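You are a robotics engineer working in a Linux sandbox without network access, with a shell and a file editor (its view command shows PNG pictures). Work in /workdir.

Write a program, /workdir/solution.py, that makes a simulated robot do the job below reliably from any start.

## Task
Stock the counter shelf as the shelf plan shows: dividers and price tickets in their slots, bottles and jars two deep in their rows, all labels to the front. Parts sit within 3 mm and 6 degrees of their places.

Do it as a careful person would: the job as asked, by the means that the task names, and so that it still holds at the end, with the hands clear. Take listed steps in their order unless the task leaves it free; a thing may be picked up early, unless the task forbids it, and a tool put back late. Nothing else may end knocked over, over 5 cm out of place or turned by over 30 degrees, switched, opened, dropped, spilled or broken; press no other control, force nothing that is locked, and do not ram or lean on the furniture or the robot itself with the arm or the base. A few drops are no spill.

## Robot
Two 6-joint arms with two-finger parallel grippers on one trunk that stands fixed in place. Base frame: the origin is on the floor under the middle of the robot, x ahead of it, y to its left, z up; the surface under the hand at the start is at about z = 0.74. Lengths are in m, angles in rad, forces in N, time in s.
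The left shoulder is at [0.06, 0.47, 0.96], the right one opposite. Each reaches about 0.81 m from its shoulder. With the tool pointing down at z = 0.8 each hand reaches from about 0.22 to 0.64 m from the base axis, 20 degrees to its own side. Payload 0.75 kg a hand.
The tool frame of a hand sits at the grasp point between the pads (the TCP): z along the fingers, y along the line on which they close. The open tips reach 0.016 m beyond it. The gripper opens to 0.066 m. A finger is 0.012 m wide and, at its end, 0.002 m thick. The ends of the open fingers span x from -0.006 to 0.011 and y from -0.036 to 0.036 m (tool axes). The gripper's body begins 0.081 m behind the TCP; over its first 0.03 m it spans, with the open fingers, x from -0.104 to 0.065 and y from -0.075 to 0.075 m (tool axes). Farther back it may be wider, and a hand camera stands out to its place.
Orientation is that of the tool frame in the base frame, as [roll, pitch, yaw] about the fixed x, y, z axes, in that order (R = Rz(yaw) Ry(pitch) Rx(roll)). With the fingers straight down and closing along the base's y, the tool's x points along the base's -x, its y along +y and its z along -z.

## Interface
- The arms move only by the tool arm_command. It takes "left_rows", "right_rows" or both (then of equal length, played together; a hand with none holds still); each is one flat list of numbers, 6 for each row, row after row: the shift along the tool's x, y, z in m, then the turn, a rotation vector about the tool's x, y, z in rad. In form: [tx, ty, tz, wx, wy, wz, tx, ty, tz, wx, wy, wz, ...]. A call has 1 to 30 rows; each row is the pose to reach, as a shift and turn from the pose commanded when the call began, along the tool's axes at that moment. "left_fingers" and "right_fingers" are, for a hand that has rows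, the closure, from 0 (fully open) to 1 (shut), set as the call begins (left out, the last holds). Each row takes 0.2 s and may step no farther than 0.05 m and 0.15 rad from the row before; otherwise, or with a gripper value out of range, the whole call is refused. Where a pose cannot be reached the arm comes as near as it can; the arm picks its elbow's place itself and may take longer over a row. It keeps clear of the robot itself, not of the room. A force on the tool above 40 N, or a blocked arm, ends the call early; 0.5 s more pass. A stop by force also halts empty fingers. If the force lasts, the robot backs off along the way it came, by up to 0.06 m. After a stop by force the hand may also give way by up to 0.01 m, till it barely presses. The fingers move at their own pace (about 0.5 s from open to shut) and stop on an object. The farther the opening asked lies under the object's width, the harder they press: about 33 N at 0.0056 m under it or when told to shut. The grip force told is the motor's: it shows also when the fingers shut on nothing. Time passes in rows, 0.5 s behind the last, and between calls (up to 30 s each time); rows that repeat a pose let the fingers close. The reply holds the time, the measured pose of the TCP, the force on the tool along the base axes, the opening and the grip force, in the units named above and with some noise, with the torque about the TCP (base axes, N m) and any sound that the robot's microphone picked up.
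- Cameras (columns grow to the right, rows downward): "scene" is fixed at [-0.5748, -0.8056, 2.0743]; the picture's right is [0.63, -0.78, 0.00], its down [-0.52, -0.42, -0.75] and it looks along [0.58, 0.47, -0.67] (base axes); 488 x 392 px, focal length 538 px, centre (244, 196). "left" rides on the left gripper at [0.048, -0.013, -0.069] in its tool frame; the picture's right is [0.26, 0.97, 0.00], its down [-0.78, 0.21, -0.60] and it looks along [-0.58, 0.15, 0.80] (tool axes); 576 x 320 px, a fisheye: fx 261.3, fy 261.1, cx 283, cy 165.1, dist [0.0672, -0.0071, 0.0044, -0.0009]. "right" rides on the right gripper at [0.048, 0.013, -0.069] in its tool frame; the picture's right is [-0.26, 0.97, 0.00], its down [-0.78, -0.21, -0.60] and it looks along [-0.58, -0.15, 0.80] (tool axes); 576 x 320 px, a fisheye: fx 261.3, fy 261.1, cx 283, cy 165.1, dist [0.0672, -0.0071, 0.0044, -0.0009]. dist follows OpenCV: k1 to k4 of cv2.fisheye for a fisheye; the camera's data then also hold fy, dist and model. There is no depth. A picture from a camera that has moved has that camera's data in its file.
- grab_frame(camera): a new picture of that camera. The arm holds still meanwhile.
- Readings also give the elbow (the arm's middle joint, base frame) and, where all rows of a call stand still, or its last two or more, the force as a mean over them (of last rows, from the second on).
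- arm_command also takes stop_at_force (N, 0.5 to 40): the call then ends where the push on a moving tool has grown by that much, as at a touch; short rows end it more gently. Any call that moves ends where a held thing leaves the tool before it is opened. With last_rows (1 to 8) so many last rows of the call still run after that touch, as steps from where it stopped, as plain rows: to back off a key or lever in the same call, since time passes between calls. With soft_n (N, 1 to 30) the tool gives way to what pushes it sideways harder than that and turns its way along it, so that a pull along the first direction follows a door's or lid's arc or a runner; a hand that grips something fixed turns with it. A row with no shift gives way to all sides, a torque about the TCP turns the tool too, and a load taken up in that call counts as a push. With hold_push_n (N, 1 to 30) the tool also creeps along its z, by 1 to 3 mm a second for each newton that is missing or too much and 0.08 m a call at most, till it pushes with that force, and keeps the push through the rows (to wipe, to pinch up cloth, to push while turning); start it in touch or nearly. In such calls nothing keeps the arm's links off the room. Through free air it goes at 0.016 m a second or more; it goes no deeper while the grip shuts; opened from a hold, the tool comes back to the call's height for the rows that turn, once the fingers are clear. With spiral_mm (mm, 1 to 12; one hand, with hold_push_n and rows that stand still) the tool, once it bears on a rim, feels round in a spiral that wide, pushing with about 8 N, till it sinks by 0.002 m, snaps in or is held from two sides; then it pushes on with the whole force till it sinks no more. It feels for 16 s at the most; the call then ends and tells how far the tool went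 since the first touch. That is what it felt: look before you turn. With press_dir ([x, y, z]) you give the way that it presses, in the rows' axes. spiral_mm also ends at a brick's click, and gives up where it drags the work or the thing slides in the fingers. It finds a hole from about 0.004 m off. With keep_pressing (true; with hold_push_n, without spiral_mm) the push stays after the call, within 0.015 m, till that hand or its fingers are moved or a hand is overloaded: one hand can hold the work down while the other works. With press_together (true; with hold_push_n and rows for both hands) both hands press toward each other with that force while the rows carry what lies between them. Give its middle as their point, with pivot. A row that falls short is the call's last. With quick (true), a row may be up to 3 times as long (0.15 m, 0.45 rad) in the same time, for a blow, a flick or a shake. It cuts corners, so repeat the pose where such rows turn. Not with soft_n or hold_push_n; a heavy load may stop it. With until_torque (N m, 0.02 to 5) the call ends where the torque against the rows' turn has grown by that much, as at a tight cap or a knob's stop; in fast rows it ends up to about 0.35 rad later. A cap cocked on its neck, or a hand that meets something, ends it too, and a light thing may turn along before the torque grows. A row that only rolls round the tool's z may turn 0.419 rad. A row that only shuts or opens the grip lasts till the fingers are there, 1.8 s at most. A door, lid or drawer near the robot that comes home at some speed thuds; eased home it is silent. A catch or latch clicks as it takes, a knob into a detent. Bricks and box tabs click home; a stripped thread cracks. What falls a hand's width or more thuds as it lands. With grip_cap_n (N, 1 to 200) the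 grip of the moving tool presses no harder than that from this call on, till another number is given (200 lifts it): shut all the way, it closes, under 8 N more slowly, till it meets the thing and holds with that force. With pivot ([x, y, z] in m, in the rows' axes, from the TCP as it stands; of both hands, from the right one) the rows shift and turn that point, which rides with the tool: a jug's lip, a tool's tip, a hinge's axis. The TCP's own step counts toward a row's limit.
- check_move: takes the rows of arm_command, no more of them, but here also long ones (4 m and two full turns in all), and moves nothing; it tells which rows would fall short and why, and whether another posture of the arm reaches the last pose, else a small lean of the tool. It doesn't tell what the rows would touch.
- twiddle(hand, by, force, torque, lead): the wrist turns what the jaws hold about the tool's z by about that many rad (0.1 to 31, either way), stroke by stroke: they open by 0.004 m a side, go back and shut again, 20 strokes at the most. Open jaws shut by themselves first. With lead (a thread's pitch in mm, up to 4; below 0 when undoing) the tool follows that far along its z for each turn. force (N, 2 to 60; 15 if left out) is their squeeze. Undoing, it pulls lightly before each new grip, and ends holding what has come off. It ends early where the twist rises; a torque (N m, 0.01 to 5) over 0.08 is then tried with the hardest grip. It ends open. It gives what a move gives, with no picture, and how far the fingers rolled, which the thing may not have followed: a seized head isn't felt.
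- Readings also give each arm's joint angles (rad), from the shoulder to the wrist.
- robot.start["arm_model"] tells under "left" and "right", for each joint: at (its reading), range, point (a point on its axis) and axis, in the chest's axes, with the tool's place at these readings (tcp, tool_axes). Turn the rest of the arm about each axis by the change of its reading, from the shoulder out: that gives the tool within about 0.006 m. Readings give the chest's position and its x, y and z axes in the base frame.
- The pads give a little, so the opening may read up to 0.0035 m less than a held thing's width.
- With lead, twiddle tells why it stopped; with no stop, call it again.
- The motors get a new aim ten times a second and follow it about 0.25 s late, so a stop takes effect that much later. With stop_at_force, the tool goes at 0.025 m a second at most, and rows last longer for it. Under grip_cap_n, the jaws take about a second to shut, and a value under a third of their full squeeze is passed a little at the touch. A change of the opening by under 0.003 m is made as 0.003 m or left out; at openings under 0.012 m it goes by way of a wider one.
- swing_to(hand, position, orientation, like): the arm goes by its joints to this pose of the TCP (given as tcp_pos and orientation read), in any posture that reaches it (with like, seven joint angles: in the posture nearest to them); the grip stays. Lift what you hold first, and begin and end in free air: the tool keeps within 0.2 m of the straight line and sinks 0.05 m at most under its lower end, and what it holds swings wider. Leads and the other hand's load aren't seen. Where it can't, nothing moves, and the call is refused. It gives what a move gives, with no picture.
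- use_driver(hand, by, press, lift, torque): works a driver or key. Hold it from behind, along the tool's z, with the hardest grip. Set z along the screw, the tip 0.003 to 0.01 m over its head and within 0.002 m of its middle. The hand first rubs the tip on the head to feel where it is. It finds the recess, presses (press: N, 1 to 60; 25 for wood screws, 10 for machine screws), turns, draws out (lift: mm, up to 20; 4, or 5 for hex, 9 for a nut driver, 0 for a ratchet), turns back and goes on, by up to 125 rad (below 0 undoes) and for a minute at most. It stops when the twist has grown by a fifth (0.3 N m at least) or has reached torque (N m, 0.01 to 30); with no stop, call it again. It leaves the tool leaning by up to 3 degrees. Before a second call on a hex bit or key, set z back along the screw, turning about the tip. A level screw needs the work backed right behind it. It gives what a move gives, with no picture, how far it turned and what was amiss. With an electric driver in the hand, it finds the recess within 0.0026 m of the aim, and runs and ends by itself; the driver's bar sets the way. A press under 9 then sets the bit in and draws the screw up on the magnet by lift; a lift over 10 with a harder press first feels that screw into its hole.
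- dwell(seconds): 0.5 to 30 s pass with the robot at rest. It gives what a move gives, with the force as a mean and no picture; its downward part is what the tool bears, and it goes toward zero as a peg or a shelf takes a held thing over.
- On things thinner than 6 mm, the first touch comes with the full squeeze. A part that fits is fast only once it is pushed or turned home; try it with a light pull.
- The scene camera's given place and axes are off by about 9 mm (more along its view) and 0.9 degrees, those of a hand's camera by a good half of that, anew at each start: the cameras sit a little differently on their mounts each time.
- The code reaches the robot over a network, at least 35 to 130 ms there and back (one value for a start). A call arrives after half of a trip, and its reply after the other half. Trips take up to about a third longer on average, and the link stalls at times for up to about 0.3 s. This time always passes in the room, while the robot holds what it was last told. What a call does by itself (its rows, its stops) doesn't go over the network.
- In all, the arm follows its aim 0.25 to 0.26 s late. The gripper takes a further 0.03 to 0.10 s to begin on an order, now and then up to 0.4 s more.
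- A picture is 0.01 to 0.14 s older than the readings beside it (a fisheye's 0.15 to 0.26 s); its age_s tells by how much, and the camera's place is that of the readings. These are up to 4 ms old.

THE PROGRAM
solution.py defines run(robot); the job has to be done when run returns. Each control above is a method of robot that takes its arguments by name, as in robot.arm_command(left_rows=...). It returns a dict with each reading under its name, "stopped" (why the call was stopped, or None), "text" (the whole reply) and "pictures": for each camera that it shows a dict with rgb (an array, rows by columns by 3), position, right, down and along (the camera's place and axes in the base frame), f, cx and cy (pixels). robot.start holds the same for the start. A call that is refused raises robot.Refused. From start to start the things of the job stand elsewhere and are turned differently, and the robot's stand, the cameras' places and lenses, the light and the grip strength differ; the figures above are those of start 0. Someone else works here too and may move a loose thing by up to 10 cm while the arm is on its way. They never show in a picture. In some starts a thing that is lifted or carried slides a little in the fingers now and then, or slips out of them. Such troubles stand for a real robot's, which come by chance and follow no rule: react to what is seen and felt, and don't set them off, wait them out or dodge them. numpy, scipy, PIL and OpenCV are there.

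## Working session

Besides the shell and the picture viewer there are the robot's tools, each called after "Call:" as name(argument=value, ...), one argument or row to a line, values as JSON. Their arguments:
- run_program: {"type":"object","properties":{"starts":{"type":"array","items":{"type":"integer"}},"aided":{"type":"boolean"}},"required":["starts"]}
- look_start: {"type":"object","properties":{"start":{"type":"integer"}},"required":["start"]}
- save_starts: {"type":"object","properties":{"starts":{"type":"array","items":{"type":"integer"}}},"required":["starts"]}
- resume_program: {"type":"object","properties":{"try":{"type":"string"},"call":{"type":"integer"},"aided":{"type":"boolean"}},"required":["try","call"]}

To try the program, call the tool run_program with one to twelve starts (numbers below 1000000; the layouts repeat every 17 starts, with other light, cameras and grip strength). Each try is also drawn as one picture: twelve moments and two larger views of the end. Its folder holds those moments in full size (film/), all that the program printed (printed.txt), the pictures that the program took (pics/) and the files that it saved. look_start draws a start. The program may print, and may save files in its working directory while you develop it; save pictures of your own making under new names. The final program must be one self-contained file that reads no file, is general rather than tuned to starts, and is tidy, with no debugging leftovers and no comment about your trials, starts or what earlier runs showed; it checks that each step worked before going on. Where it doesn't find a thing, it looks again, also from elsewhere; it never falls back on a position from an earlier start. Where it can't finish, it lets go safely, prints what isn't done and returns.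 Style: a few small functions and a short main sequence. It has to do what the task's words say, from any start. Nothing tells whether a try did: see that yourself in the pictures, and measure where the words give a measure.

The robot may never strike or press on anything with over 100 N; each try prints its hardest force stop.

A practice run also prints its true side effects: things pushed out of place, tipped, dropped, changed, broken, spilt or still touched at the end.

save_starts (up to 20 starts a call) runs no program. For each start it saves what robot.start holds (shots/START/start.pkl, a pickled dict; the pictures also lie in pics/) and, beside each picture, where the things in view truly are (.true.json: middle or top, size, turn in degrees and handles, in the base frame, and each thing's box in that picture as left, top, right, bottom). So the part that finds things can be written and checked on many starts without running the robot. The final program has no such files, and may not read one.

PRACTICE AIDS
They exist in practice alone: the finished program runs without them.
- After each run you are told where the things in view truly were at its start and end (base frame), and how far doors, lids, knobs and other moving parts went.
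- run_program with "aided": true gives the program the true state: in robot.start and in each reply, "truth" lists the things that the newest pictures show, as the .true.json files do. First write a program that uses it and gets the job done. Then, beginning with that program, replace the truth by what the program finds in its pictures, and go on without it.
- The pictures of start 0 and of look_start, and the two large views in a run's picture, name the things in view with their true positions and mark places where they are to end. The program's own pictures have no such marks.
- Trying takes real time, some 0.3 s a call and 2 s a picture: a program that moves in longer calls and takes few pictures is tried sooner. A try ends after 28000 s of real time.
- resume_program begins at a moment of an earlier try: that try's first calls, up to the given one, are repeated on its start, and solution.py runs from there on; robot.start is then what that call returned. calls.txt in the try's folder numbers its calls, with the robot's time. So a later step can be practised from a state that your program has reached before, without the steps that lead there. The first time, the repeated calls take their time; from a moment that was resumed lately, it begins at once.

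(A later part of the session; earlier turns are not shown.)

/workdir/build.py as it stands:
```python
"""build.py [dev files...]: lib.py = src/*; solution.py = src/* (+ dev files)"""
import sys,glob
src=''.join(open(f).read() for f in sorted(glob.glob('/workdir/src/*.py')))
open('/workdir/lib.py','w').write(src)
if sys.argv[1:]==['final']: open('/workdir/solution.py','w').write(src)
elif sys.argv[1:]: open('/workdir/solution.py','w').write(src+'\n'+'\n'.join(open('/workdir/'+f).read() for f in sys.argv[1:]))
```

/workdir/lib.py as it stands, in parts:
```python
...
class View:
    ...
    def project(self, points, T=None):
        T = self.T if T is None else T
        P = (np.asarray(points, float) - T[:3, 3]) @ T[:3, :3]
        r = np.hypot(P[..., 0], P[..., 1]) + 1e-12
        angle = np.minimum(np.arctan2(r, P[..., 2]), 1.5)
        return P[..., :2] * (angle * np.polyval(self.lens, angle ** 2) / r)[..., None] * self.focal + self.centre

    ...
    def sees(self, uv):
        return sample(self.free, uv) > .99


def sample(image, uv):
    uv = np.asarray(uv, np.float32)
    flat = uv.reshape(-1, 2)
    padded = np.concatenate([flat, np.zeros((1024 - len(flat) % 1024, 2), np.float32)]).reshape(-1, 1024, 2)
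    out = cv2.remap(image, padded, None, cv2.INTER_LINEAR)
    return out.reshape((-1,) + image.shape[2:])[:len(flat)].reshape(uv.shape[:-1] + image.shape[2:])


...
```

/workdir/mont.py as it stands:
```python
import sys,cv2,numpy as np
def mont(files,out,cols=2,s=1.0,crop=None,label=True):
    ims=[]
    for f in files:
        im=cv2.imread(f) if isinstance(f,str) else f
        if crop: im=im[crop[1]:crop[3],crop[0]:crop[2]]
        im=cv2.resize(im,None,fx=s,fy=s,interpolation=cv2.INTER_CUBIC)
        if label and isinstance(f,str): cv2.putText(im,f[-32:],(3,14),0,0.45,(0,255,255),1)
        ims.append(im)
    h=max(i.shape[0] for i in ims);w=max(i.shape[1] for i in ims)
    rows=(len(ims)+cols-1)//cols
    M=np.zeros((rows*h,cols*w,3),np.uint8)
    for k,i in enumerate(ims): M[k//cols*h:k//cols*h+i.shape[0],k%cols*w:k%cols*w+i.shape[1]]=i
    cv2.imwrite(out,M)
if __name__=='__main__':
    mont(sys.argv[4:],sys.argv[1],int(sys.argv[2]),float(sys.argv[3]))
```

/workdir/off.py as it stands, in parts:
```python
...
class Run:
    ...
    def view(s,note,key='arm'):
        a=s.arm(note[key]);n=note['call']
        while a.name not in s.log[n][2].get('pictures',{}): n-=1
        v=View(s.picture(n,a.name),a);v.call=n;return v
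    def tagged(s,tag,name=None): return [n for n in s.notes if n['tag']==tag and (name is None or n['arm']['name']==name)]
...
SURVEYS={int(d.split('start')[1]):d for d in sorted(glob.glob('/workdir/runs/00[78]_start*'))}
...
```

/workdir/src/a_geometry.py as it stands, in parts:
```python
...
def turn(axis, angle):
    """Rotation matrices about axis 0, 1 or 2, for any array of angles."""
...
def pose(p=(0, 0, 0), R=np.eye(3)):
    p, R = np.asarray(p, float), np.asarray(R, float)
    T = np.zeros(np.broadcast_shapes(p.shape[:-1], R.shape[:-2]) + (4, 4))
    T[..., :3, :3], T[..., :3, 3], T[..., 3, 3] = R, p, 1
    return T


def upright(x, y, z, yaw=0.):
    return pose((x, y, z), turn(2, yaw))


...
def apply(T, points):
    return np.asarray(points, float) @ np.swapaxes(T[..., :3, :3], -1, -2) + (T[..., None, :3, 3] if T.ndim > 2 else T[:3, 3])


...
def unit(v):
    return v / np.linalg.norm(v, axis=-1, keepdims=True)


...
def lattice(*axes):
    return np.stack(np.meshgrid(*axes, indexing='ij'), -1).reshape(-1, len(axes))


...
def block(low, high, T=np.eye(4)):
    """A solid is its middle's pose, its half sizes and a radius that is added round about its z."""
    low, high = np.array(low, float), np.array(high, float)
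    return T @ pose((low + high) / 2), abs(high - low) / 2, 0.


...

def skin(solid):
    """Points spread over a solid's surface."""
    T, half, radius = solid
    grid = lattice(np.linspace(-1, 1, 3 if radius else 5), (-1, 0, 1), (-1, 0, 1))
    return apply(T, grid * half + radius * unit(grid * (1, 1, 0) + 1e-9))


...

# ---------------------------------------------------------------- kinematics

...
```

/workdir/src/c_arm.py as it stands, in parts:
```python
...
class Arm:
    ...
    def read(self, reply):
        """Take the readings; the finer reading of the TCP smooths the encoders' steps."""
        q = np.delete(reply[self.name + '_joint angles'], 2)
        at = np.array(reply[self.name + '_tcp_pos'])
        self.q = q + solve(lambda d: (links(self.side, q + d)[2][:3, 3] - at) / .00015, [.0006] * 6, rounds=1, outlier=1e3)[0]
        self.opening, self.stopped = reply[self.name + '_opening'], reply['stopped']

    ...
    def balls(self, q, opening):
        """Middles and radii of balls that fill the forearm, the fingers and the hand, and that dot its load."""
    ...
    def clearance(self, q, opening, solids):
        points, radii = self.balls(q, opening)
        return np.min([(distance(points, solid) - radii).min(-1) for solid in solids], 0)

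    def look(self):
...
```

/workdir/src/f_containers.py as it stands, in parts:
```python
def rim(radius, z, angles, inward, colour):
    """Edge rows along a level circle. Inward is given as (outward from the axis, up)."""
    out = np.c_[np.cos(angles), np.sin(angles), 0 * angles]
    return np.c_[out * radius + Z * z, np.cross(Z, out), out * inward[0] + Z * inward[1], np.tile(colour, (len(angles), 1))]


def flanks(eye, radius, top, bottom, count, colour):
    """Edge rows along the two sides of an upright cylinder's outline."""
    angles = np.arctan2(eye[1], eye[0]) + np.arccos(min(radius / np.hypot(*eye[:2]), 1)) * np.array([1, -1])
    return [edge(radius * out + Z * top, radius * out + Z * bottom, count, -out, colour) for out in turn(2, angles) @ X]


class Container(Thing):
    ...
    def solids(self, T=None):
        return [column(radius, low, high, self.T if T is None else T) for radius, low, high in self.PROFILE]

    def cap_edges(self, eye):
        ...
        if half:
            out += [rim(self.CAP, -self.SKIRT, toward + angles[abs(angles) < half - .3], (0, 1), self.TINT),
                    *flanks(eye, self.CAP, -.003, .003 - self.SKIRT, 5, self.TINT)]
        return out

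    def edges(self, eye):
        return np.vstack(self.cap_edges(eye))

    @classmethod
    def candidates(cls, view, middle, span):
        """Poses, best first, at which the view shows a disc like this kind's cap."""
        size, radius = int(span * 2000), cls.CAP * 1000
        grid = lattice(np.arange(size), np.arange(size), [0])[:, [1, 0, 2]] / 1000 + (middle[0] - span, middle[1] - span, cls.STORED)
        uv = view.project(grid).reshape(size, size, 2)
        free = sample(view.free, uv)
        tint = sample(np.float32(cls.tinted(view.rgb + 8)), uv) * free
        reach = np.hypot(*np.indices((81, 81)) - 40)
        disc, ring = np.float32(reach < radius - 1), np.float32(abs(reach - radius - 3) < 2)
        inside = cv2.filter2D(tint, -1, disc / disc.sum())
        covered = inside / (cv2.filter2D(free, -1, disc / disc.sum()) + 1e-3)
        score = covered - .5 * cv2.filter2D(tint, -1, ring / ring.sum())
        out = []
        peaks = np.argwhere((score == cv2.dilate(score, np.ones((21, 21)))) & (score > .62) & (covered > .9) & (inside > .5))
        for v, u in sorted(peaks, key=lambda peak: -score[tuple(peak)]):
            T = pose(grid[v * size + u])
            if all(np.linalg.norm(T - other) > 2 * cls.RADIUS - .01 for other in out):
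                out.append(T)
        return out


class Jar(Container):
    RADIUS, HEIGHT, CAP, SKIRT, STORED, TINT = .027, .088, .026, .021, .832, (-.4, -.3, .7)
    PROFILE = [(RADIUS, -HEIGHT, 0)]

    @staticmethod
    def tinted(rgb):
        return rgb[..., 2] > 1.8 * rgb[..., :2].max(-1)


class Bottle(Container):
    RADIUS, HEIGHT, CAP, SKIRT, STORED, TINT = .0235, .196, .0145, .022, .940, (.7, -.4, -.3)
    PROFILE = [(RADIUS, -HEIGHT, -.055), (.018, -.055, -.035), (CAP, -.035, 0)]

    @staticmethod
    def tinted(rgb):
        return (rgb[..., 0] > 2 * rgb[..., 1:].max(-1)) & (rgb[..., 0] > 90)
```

View /workdir/tmp/b.png

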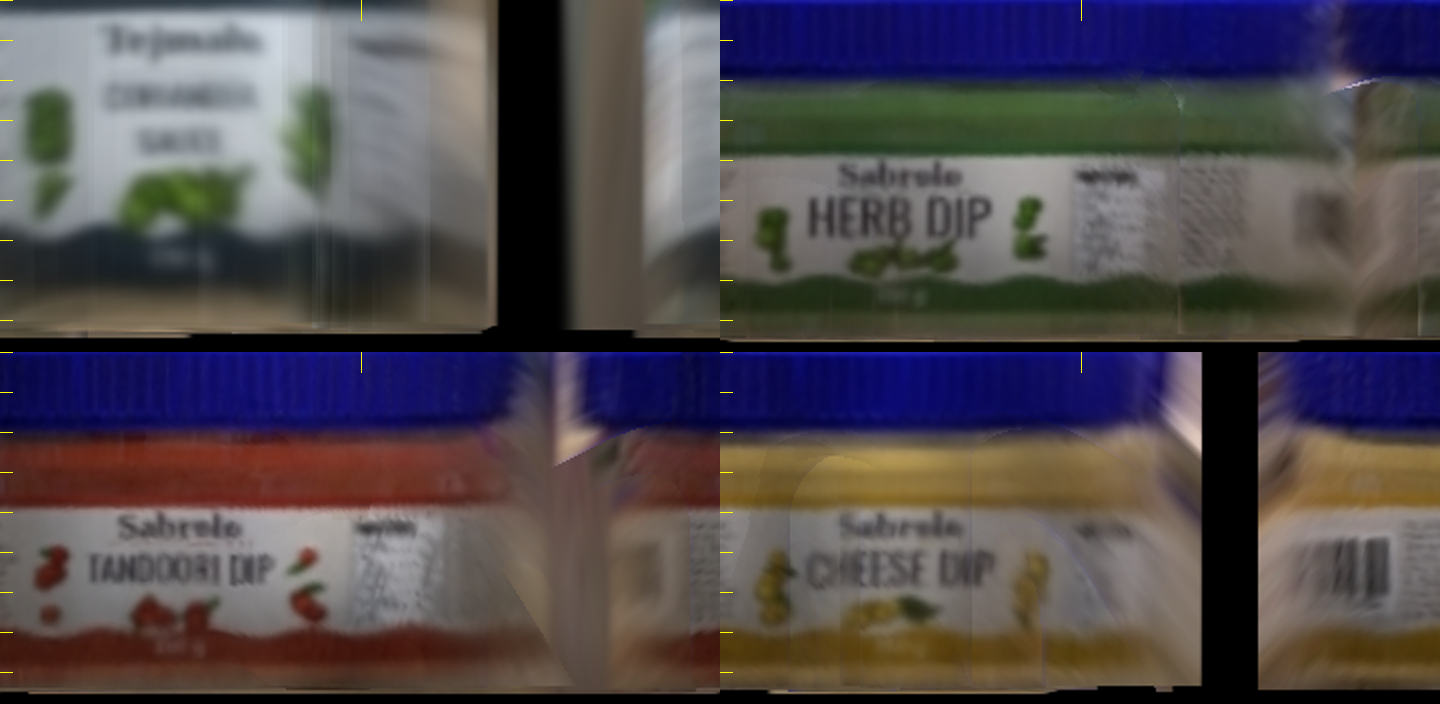

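View /workdir/tmp/a.png

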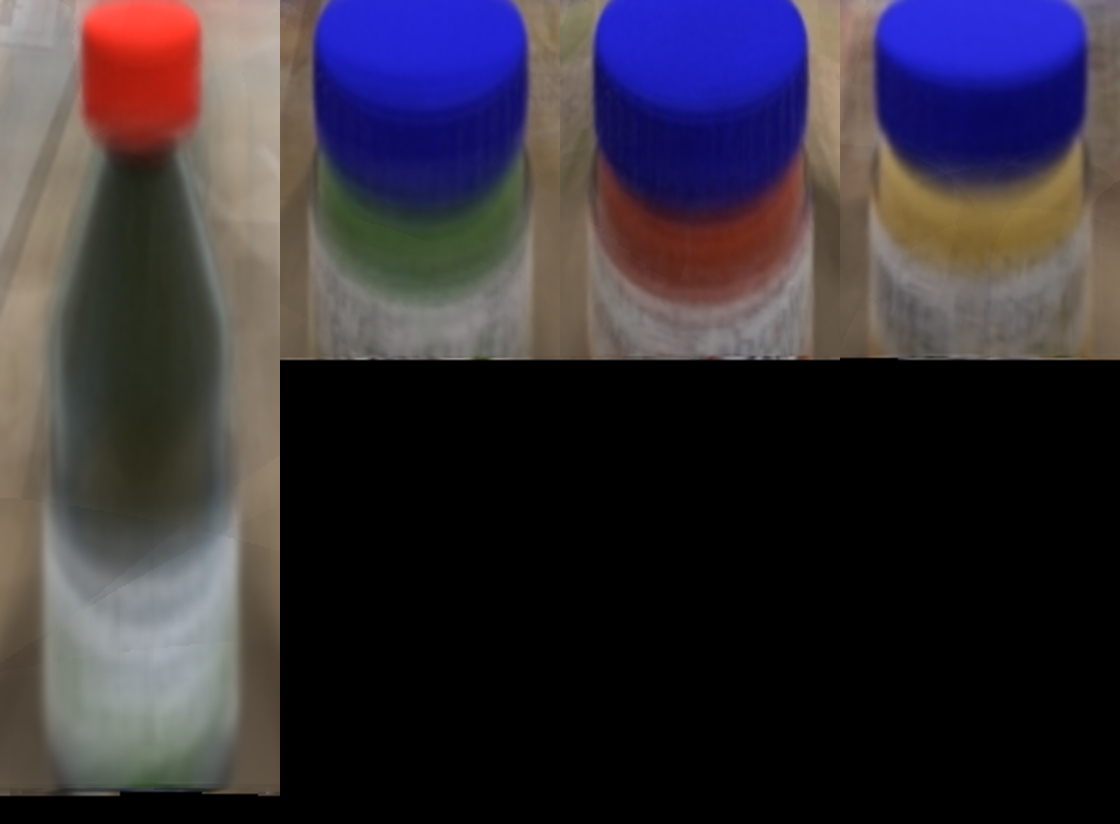

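```bash
cd /workdir && export OMP_NUM_THREADS=1 OPENBLAS_NUM_THREADS=1 && python3 - <<'E'
s=open('src/a_geometry.py').read()
old=s[s.index("def skin("):s.index("# ---------------------------------------------------------------- kinematics")]
new='''def ball(middle, radius):
    return pose(middle), np.zeros(3), radius


def skin(solid):
    """Points spread over a solid's surface."""
    T, half, radius = solid
    grid = lattice(np.linspace(-1, 1, 3 if radius else 5), (-1, 0, 1), (-1, 0, 1))
    return apply(T, grid * half + radius * unit(grid * (1, 1, 0) + 1e-9))


def distance(points, solid):
    T, half, radius = solid
    if not half.any():
        return np.linalg.norm(points - T[:3, 3], axis=-1) - radius
    d = abs((points - T[:3, 3]) @ T[:3, :3]) - half
    side = np.hypot(np.maximum(d[..., 0], 0), np.maximum(d[..., 1], 0)) - radius
    return np.hypot(np.maximum(side, 0), np.maximum(d[..., 2], 0)) + np.minimum(np.maximum(side, d[..., 2]), 0)


def gap(points, radii, solids, most=.04):
    """The least distance from balls to solids, up to most."""
    out = np.full(points.shape[:-2], most)
    if points.size:
        low, high = points.reshape((-1,) + points.shape[-2:]).min(0), points.reshape((-1,) + points.shape[-2:]).max(0)
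        for T, half, radius in solids:
            size = abs(T[:3, :3]) @ half + radius + most + radii[:, None]
            near = ((low < T[:3, 3] + size) & (high > T[:3, 3] - size)).all(1)
            if near.any():
                out = np.minimum(out, (distance(points[..., near, :], (T, half, radius)) - radii[near]).min(-1))
    return out


def hidden(eye, points, solids):
    """Which points lie behind one of the solids, as seen from eye."""
    out = np.zeros(np.broadcast_shapes(np.shape(eye), points.shape)[:-1], bool)
    for T, half, radius in solids:
        start, way = (eye - T[:3, 3]) @ T[:3, :3], (points - eye) @ T[:3, :3] + 1e-12
        size = half + (radius, radius, 0 if half.any() else radius)
        a, b = (-size - start) / way, (size - start) / way
        enter, leave = np.minimum(a, b), np.maximum(a, b)
        if radius:
            flat = (way[..., :2] ** 2).sum(-1)
            mid = -(way * start)[..., :2].sum(-1) / flat
            spread = np.sqrt(np.maximum(mid ** 2 - ((start[..., :2] ** 2).sum(-1) - radius ** 2) / flat, 0))
            enter[..., 0], leave[..., 0] = mid - spread, mid + spread
        enter, leave = enter.max(-1), leave.min(-1)
        out |= (enter < leave) & (leave > 0) & (enter < 1 - .002 / np.linalg.norm(way, axis=-1))
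    return out


'''
s=s.replace(old,new)
open('src/a_geometry.py','w').write(s)
s=open('src/c_arm.py').read()
s=s.replace("""        points, radii = self.balls(q, opening)
        return np.min([(distance(points, solid) - radii).min(-1) for solid in solids], 0)
""","""        return gap(*self.balls(q, opening), solids)
""")
open('src/c_arm.py','w').write(s)
s=open('src/f_containers.py').read()
s=s.replace('''    def edges(self, eye):
        return np.vstack(self.cap_edges(eye))
''','''    def edges(self, eye):
        out = self.cap_edges(eye)
        top, bottom = self.LABEL
        if np.hypot(*eye[:2]) > self.RADIUS + .4 * (eye[2] - top):
            out += [*flanks(eye, self.RADIUS + .0002, top - .002, bottom - .006, 12, (0, 0, 0)),
                    rim(self.RADIUS, top, np.arctan2(eye[1], eye[0]) + np.linspace(-1, 1, 15), (0, -1), (0, .3, .7))]
        return np.vstack(out)

    def unwrap(self, view, heights, solids):
        """The colours all round the body, degree by degree from behind, and how well each of them shows."""
        out = turn(2, np.radians(np.arange(360) + .5)) @ Y
        points = apply(self.T, out * self.RADIUS + Z * heights[:, None, None])
        uv, to_eye = view.project(points), view.T[:3, 3] - points
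        facing = (unit(to_eye) * (out @ self.T[:3, :3].T)).sum(-1).clip(.15) - .15
        weight = facing / np.linalg.norm(to_eye, axis=-1) * view.sees(uv) * ~hidden(view.T[:3, 3], points, solids)
        return sample(view.rgb + 8, uv), weight

    def ink(self, view, solids):
        """How much darker than its surroundings the label is, in eight rows, and how well each place shows."""
        rgb, weight = self.unwrap(view, np.linspace(*self.LABEL, 36)[3:-1], solids)
        dark = -np.log(rgb @ (.25, .25, .5)).reshape(8, 4, 360).mean(1)
        weight = weight.reshape(8, 4, 360).min(1)
        around = [gaussian_filter1d(part.sum(0), 14, mode='wrap') for part in (dark * weight, weight)]
        return gaussian_filter1d(dark - around[0] / (around[1] + 1e-9), 1.2, mode='wrap'), weight

    def read_label(self, views, solids=()):
        """The turn about its axis by which the label's print stands off this pose, and how well the print matches."""
        pattern = np.array([[SHADES.index(c) for c in row] for row in LABELS[self.name]], float)
        pattern = gaussian_filter1d(pattern.repeat(3, 1), 1.2, mode='wrap')
        pattern -= gaussian_filter1d(pattern, 14, mode='wrap')
        patterns = np.array([np.roll(pattern, shift, 1) for shift in range(-180, 180)])
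        ink, weight = np.moveaxis([self.ink(view, solids) for view in views], 1, 0)
        ink -= gaussian_filter1d(ink * weight, 14, mode='wrap') / (gaussian_filter1d(weight, 14, mode='wrap') + 1e-9)
        match = (patterns * (ink * weight).sum(0)).sum((1, 2)) / np.sqrt(
            (patterns ** 2 * weight.sum(0)).sum((1, 2)) * (ink ** 2 * weight).sum() + 1e-9)
        return np.radians(match.argmax() - 180), match.max() * min((weight.sum(0) > 0).sum() / 300, 1)
''')
s=s.replace("    PROFILE = [(RADIUS, -HEIGHT, 0)]\n","    PROFILE, LABEL = [(RADIUS, -HEIGHT, 0)], (-.039, -.070)\n")
s=s.replace("    PROFILE = [(RADIUS, -HEIGHT, -.055), (.018, -.055, -.035), (CAP, -.035, 0)]\n","    PROFILE, LABEL = [(RADIUS, -HEIGHT, -.055), (.019, -.055, -.035), (CAP, -.035, 0)], (-.113, -.166)\n")
open('src/f_containers.py','w').write(s)
E
cat > tmp/mklabels.py <<'E'
import sys;sys.path.insert(0,'/workdir')
from off import *
OUT=pickle.load(open('/workdir/tmp/cont.pkl','rb'));DATA=[]
for s,d in sorted(SURVEYS.items()):
    r=Run(d)
    for word,cls in(('jar',Jar),('bottle',Bottle)):
        C=[o for o in OUT if o['s']==s and o['word']==word];views=[r.view(n) for t in C[0]['tags'] for n in r.tagged(t)]
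        if len(C)<(6 if word=='jar' else 4): continue
        for o in C:
            if not o['name']: continue
            others=[x for p in C if p is not o for x in cls(p['T']).solids()]+[block((-1,-1,0),(1,1,.75))]
            c=cls(upright(*o['T'][:3,3],o['yaw']),o['name'].split()[0])
            DATA+=[(c.name,*c.ink(v,others)) for v in views]
if os.path.exists('/workdir/tmp/moreink.pkl'): DATA+=pickle.load(open('/workdir/tmp/moreink.pkl','rb'))
SH=' .:-+*#@';out="SHADES = '%s'\n# The print all round each label, from behind to behind in steps of 3 degrees.\nLABELS = {\n"%SH
for name in('coriander','tandoori','herb','cheese'):
    W=sum(w**3 for n,i,w in DATA if n==name);I=sum(i*w**3 for n,i,w in DATA if n==name)/(W+1e-3*np.median(W[:,120:240]))
    known=W.mean(0)>2e-3*np.median(W[:,120:240]);I=I-np.percentile(I[:,known],30);I[:,~known]=0
    I=I.reshape(8,120,3).mean(2);k=np.rint(I/np.percentile(I,98.5)*7).clip(0,7).astype(int)
    out+="    '%s': [\n"%name+''.join("        '%s',\n"%''.join(SH[j] for j in row) for row in k)[:-2]+"],\n"
out+="}\n\n\n"
open('/workdir/src/f_aLabels.py','w').write(out);print(out)
E
python3 build.py && python3 tmp/mklabels.py && python3 build.py && cat > tmp/t9.py <<'E'
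import sys;sys.path.insert(0,'/workdir')
from off import *
OUT=pickle.load(open('/workdir/tmp/cont.pkl','rb'));RES=[];COL={}
for s,d in sorted(SURVEYS.items()):
    r=Run(d)
    for word,cls in(('jar',Jar),('bottle',Bottle)):
        C=[o for o in OUT if o['s']==s and o['word']==word];views=[r.view(n) for t in C[0]['tags'] for n in r.tagged(t)]
        if len(C)<(6 if word=='jar' else 4): continue
        for o in C:
            if not o['name']: continue
            others=[x for p in C if p is not o for x in cls(p['T']).solids()]+[block((-1,-1,0),(1,1,.75))]
            c=cls(upright(*o['T'][:3,3],o['yaw']),o['name'].split()[0])
            for v in views:
                e,m=c.read_label([v],others);RES.append((word=='jar',np.degrees(e),m))
                if word=='jar':
                    rgb,w=c.unwrap(v,np.array([-.033,-.036]),others)
                    if (w>0).sum()>60: COL.setdefault(c.name,[]).append(np.median(np.log(rgb[...,0]/rgb[...,1])[w>.5*w.max()]))
RES=np.array(RES)
for j in(1,0):
    for lo,hi in((0,.3),(.3,.4),(.4,.5),(.5,.6),(.6,.7),(.7,.8),(.8,1)):
        e=RES[(RES[:,0]==j)&(RES[:,2]>lo)&(RES[:,2]<=hi),1];g=e[abs(e)<10]
        if len(e): print(j,lo,len(e),'wrong',len(e)-len(g),'mean %.1f sd %.1f max %.0f'%(g.mean(),g.std(),abs(g).max()) if len(g) else '')
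for k,v in COL.items(): print(k,np.percentile(v,[0,2,50,98,100]))
E
python3 tmp/t9.py
```

```text
/workdir/lib.py:878: RuntimeWarning: divide by zero encountered in log
  dark = -np.log(rgb @ (.25, .25, .5)).reshape(8, 4, 360).mean(1)
/workdir/lib.py:880: RuntimeWarning: invalid value encountered in multiply
  around = [gaussian_filter1d(part.sum(0), 14, mode='wrap') for part in (dark * weight, weight)]
/workdir/tmp/mklabels.py:19: RuntimeWarning: invalid value encountered in cast
  I=I.reshape(8,120,3).mean(2);k=np.rint(I/np.percentile(I,98.5)*7).clip(0,7).astype(int)
Traceback (most recent call last):
  File "/workdir/tmp/mklabels.py", line 20, in <module>
    out+="    '%s': [\n"%name+''.join("        '%s',\n"%''.join(SH[j] for j in row) for row in k)[:-2]+"],\n"
                              ~~~~~~~^^^^^^^^^^^^^^^^^^^^^^^^^^^^^^^^^^^^^^^^^^^^^^^^^^^^^^^^^^^^
  File "/workdir/tmp/mklabels.py", line 20, in <genexpr>
    out+="    '%s': [\n"%name+''.join("        '%s',\n"%''.join(SH[j] for j in row) for row in k)[:-2]+"],\n"
                                                        ~~~~~~~^^^^^^^^^^^^^^^^^^^^
  File "/workdir/tmp/mklabels.py", line 20, in <genexpr>
    out+="    '%s': [\n"%name+''.join("        '%s',\n"%''.join(SH[j] for j in row) for row in k)[:-2]+"],\n"
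                                                                ~~^^^
IndexError: string index out of range
python3.13: can't open file '/workdir/tmp/t9.py': [Errno 2] No such file or directory
```

```bash
cd /workdir && export OMP_NUM_THREADS=1 OPENBLAS_NUM_THREADS=1 && sed -i 's/return sample(view.rgb + 8, uv), weight/return sample(view.rgb, uv) + 8, weight/' src/f_containers.py && cat > tmp/t9.py <<'E'
import sys;sys.path.insert(0,'/workdir')
from off import *
OUT=pickle.load(open('/workdir/tmp/cont.pkl','rb'));RES=[];COL={}
for s,d in sorted(SURVEYS.items()):
    r=Run(d)
    for word,cls in(('jar',Jar),('bottle',Bottle)):
        C=[o for o in OUT if o['s']==s and o['word']==word];views=[r.view(n) for t in C[0]['tags'] for n in r.tagged(t)]
        if len(C)<(6 if word=='jar' else 4): continue
        for o in C:
            if not o['name']: continue
            others=[x for p in C if p is not o for x in cls(p['T']).solids()]+[block((-1,-1,0),(1,1,.75))]
            c=cls(upright(*o['T'][:3,3],o['yaw']),o['name'].split()[0])
            for v in views:
                e,m=c.read_label([v],others);RES.append((word=='jar',np.degrees(e),m))
                if word=='jar':
                    rgb,w=c.unwrap(v,np.array([-.033,-.036]),others)
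                    if (w>0).sum()>60: COL.setdefault(c.name,[]).append(np.median(np.log(rgb[...,0]/rgb[...,1])[w>.5*w.max()]))
RES=np.array(RES)
for j in(1,0):
    for lo,hi in((0,.3),(.3,.4),(.4,.5),(.5,.6),(.6,.7),(.7,.8),(.8,1)):
        e=RES[(RES[:,0]==j)&(RES[:,2]>lo)&(RES[:,2]<=hi),1];g=e[abs(e)<10]
        if len(e): print(j,lo,len(e),'wrong',len(e)-len(g),'mean %.1f sd %.1f max %.0f'%(g.mean(),g.std(),abs(g).max()) if len(g) else '')
for k,v in COL.items(): print(k,np.percentile(v,[0,2,50,98,100]))
E
python3 build.py && python3 tmp/mklabels.py && python3 build.py && python3 tmp/t9.py
```

```text
SHADES = ' .:-+*#@'
# The print all round each label, from behind to behind in steps of 3 degrees.
LABELS = {
    'coriander': [
        '                                               .::.... .....      .......                ..::::::::...                  ',
        '                                                                                            ............                ',
        '                        .....       .....      ........        .      .        ...::..                                  ',
        '                        .....    .-*#@@@#-.                                   .:+**#*:.    .....                        ',
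        '                        ....    .:-*@@@@#+.                                 .:-+*#*##+:..   .............               ',
        '                        .......  .:-+***+:                      ...  ...    .::+*#***-...............:::.               ',
        '                        .:::...    .-+**+:.      ..-*#@@@@######@@@@#*-:..   ..:-+++-..............:::::.               ',
        '                        .::::......:-+-:.......::-*#@@@@#####@@@@@@@#+:...................:::-----:::---:               '],
    'tandoori': [
        '                                                  ..   ...     . ::..                    .:--::---.      .......        ',
        '                        .. ..                                                             ....          .........       ',
        '               .:::.   .........    .-#@*.   .                       . . .      :-.                   ...........       ',
        '               .:::.   ..::....    .:*@@*.   ::--:-+-...  :: ..:... ::-+--:   :++:         .         ......::......     ',
        '               .::::.  ........    :*@@*-    ..:.:...            .  .::::.      .::.      ....      .......::..:.....   ',
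        '                ....   .:.:....     ...              .:.        ...          .+@@@+:.  .........   ...:::::::::::::..   ',
        '                      ..:::::::.....:++-..         :*@@@#+-:-*@@#-.  .........-#@@@#-..::::::........::::::::::::::..   ',
        '                ........:::::--::...:-+-:..::::::::-#@#*##*+*@@@#-::....:::::::-+#@*+-:----------+++++---::::::----::   '],
    'herb': [
        '                            .                     ..    :.       ....                    .-+--:-++:                     ',
        '         .              ......                                                            .:..  ...           ..        ',
        '     .::--:            ......                :  :.:. ..   .      ... ..::::     -**.                 .... ..  .. ....   ',
        '     .::-+-           .......       -#@@*.  .+:-+:+: :+::.-::   .. ::-:---:    +@@*.        .        .     ..........   ',
        '    ..:--+-          ...:::...     .+@@@*.  .-.:+:-. ::...:...  .:.::-:-:     .+#+.       ..::.      .... ..::......... ',
        '......::::.           ..::.:::..   .+#@@*.              ..:-:    .:+-.        .*@@@*:   ...:.::.    .......:::..........',
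        '...........          .:::::::::...   .*@*:.        :*####@@@****#@@@#-.  ...  .+#@#+:......::::......:::...::::.::::....',
        '::::::::::.         .::::-::----:.....:++-.::---:::-****+:.:-----*#*+:.......:::----:::::::--:-----+---:::....::-------:'],
    'cheese': [
        '                                                  ..  ..:.  .  ..:-::.                  .:-+-::---...                   ',
        '                                                                                         .:-:....::..                   ',
        '         :::*+*+.-#*+    .  .         .-:    ::.. .... .           ...::-+-.     :::.   .                               ',
        '      ....::+***:+@#*.   ..  .       -@@@#: --::--+-+:.:. .:..-   :-:+**#*+:   .:++*+.  ..                              ',
        '      ...:--*###-*@@#:  .......    .-*@@*-:.:----::::. :. ...::   .-:-+++-.   :+**##-. ......:.                         ',
        '        .:.:::--:+#+-  ..:::..::.  :+#@@#-... .            .--:              .:+##*+:.....::.::.    .                   ',
        '        ...   ...:::. .::------:....-*@@@*-...    .-*#@@***#@@@@@+:   ..  ....-*@#+:....:::::.:... .:.                  ',
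        '      ..:::---------------++++++--::-***-::::-----*###*+-::.:+##+-:....:...:::-*@#-:::::::-----::::::.                  '],
}



1 0 15 wrong 14 mean -1.0 sd 0.0 max 1
1 0.3 2 wrong 2 
1 0.4 2 wrong 0 mean 1.5 sd 0.5 max 2
1 0.5 14 wrong 3 mean -0.4 sd 0.9 max 2
1 0.6 14 wrong 2 mean 1.4 sd 1.9 max 4
1 0.7 22 wrong 1 mean 0.2 sd 0.9 max 2
1 0.8 62 wrong 0 mean 0.0 sd 0.8 max 2
0 0 13 wrong 12 mean -3.0 sd 0.0 max 3
0 0.3 7 wrong 6 mean 2.0 sd 0.0 max 2
0 0.4 6 wrong 5 mean -4.0 sd 0.0 max 4
0 0.5 9 wrong 6 mean -1.7 sd 2.6 max 4
0 0.6 6 wrong 4 mean 3.0 sd 0.0 max 3
0 0.7 21 wrong 0 mean -1.3 sd 4.1 max 9
0 0.8 42 wrong 1 mean -0.3 sd 2.2 max 6
herb [-0.3865 -0.3522 -0.2084 -0.0577 -0.0088]
tandoori [0.2345 0.2487 0.6207 0.8829 0.9948]
cheese [0.1013 0.1109 0.1864 0.2467 0.2567]
```

```bash
cd /workdir && export OMP_NUM_THREADS=1 OPENBLAS_NUM_THREADS=1 && python3 - <<'E'
s=open('src/f_containers.py').read()
old=s[s.index("    def ink("):s.index("    @classmethod\n    def candidates")]
new='''    def ink(self, view, solids):
        """How much darker than the paper the label is, in eight rows, and how well each place shows."""
        rgb, weight = self.unwrap(view, np.linspace(*self.LABEL, 36)[2:-2], solids)
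        light = np.float32(np.log(rgb @ (.25, .25, .5)))
        paper = cv2.blur(cv2.dilate(light * (weight > 0), np.ones((17, 9))), (9, 5))
        dark = np.sqrt((paper - light).clip(.04, .9)).reshape(8, 4, 360).mean(1)
        return gaussian_filter1d(dark, 1, mode='wrap'), weight.reshape(8, 4, 360).min(1)

    def read_label(self, views, solids=()):
        """The turn about its axis by which the label's print stands off this pose, and how well the print matches."""
        pattern = np.array([[SHADES.index(c) for c in row] for row in LABELS[self.name]], float)
        pattern = gaussian_filter1d(pattern.repeat(3, 1), 1.2, mode='wrap')
        patterns = np.array([np.roll(pattern, shift, 1) for shift in range(-180, 180)])
        score, total = np.zeros(360), 1e-9
        for view in views:
            ink, weight = self.ink(view, solids)
            a, b = (x - (x * weight).sum(-1, keepdims=True) / (weight.sum(-1, keepdims=True) + 1e-9) for x in (patterns, ink))
            match = (a * b * weight).sum((1, 2)) / np.sqrt((a * a * weight).sum((1, 2)) * (b * b * weight).sum() + 1e-9)
            score, total = score + match * weight.sum() * min((weight > 0).sum() / 500, 1), total + weight.sum()
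        return np.radians(score.argmax() - 180), score.max() / total

'''
s=s.replace(old,new)
s=s.replace('''    @staticmethod
    def tinted(rgb):
        return rgb[..., 2] > 1.8''','''    def identify(self, views, solids):
        """Name the dip by its colour."""
        heights = np.r_[np.arange(-.038, -.026, .002), np.arange(-.079, -.072, .002)]
        rgb, weight = (np.concatenate(part) for part in zip(*(self.unwrap(view, heights, solids) for view in views)))
        hue = -np.diff(np.log(rgb))
        hue = (hue * (weight * (hue ** 2).sum(-1) * (rgb.argmin(-1) == 2))[..., None]).sum((0, 1))
        self.name = max(DIP_HUES, key=lambda name: hue @ unit(np.array(DIP_HUES[name])))
        return hue

    @staticmethod
    def tinted(rgb):
        return rgb[..., 2] > 1.8''')
s="DIP_HUES = {'tandoori': (1, .35), 'herb': (-.45, 1), 'cheese': (.25, 1)}\n\n\n"+s
open('src/f_containers.py','w').write(s)
s=open('tmp/mklabels.py').read()
s=s.replace("I=I-np.percentile(I[:,known],30)","I=I-np.percentile(I[:,known],15)").replace("98.5","99.5").replace("+1e-3*np.median(W[:,120:240]))","+1e-12)")
open('tmp/mklabels.py','w').write(s)
s=open('tmp/t9.py').read()
s=s.replace("rgb,w=c.unwrap(v,np.array([-.033,-.036]),others)","nm=c.name;h=c.identify([v],others);c.name=nm;w=c.ink(v,others)[1]").replace("np.median(np.log(rgb[...,0]/rgb[...,1])[w>.5*w.max()])","np.degrees(np.arctan2(*h))")
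open('tmp/t9.py','w').write(s)
E
python3 build.py && python3 tmp/mklabels.py | head -21 && python3 build.py && python3 tmp/t9.py
```

```text
SHADES = ' .:-+*#@'
# The print all round each label, from behind to behind in steps of 3 degrees.
LABELS = {
    'coriander': [
        '                                              .:---:::::----::::::----::..              .............                   ',
        '                                                .......::................               ..::::::::::::::.               ',
        '                        ......     ......      ..::::::::.:::::::::::...     ...::::..  ...          ..                 ',
        '                        .........:+#@@@##+:    .::::::::::::::---:::::::..   .-+*###*-:..........                       ',
        '                               ..-*#@@@@#*:.        ..::::::::::::.        .:--+*####+-..   ...........                 ',
        '                           ......:-**##**-.         ..:::::::::::::......  .:-+**#***-:..   .........::..               ',
        '                        .......    .-++++-..     ..-+**##############*+-:.....:-*#*+-:...............::::               ',
        '                        ..........:-***-:.......:-*#@@@@@@@@@@@@@@@@#*-:........ ....   ..::::::::....:::               '],
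    'tandoori': [
        '                          .                      .--:.:-+-::-::-:++::.                   ::---++++-. ...:..             ',
        '                        ......                   .:--++------::-----+-.                 .:-++-----:. ...:....           ',
        '               .:--:   .....::...   :+***:  .....   ... .......:..  .......    .--:     ...:::.     .:-::.....          ',
        '               .---:.  ..::...:..  .-*@@#:  :+-+++***+++--*+-++*++-.++*#+*+: .-*#*-.   ....::..  ...:-:::......   .     ',
        '               .:--:.  ..:.....    -#@@#*:  .--++++++-------------:.+-+*--: ..:::....  ...::--:.....::..:....  .....    ',
        '               .::::   ........    .:-:. ..          .:.        .:...     ....-*##*-:...:::---:....::::::..... ......   ',
        '                      ..........    .---...........:+#@@*+-:-*###*-..   .....:*@@@#*-::::::--:::::.::::::..........     ',
        '                    .... .. ..:... .-**+:....::::::+@@@@@@@##@@@#-::......::::::+###+:::-----:::------::...........     '],
1 0 16 wrong 14 mean 1.0 sd 1.0 max 2
1 0.3 2 wrong 0 mean 0.5 sd 0.5 max 1
1 0.4 7 wrong 3 mean 0.2 sd 1.1 max 2
1 0.5 7 wrong 2 mean 1.8 sd 1.6 max 4
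1 0.6 6 wrong 1 mean 0.2 sd 1.2 max 2
1 0.7 14 wrong 0 mean 0.1 sd 1.3 max 4
1 0.8 79 wrong 0 mean 0.1 sd 0.9 max 2
0 0 14 wrong 9 mean -4.4 sd 2.1 max 8
0 0.3 9 wrong 7 mean 1.5 sd 3.5 max 5
0 0.4 5 wrong 2 mean 2.7 sd 3.8 max 8
0 0.5 6 wrong 2 mean -2.5 sd 2.1 max 5
0 0.6 4 wrong 0 mean 3.8 sd 5.3 max 9
0 0.7 8 wrong 2 mean -1.3 sd 3.1 max 7
0 0.8 58 wrong 1 mean -0.4 sd 2.7 max 8
herb [-34.3283 -33.8251 -26.0051  -2.2441  29.1663]
tandoori [61.516  61.8396 70.9523 80.0659 84.2744]
cheese [14.0425 14.4335 18.4328 45.3666 56.8824]
```

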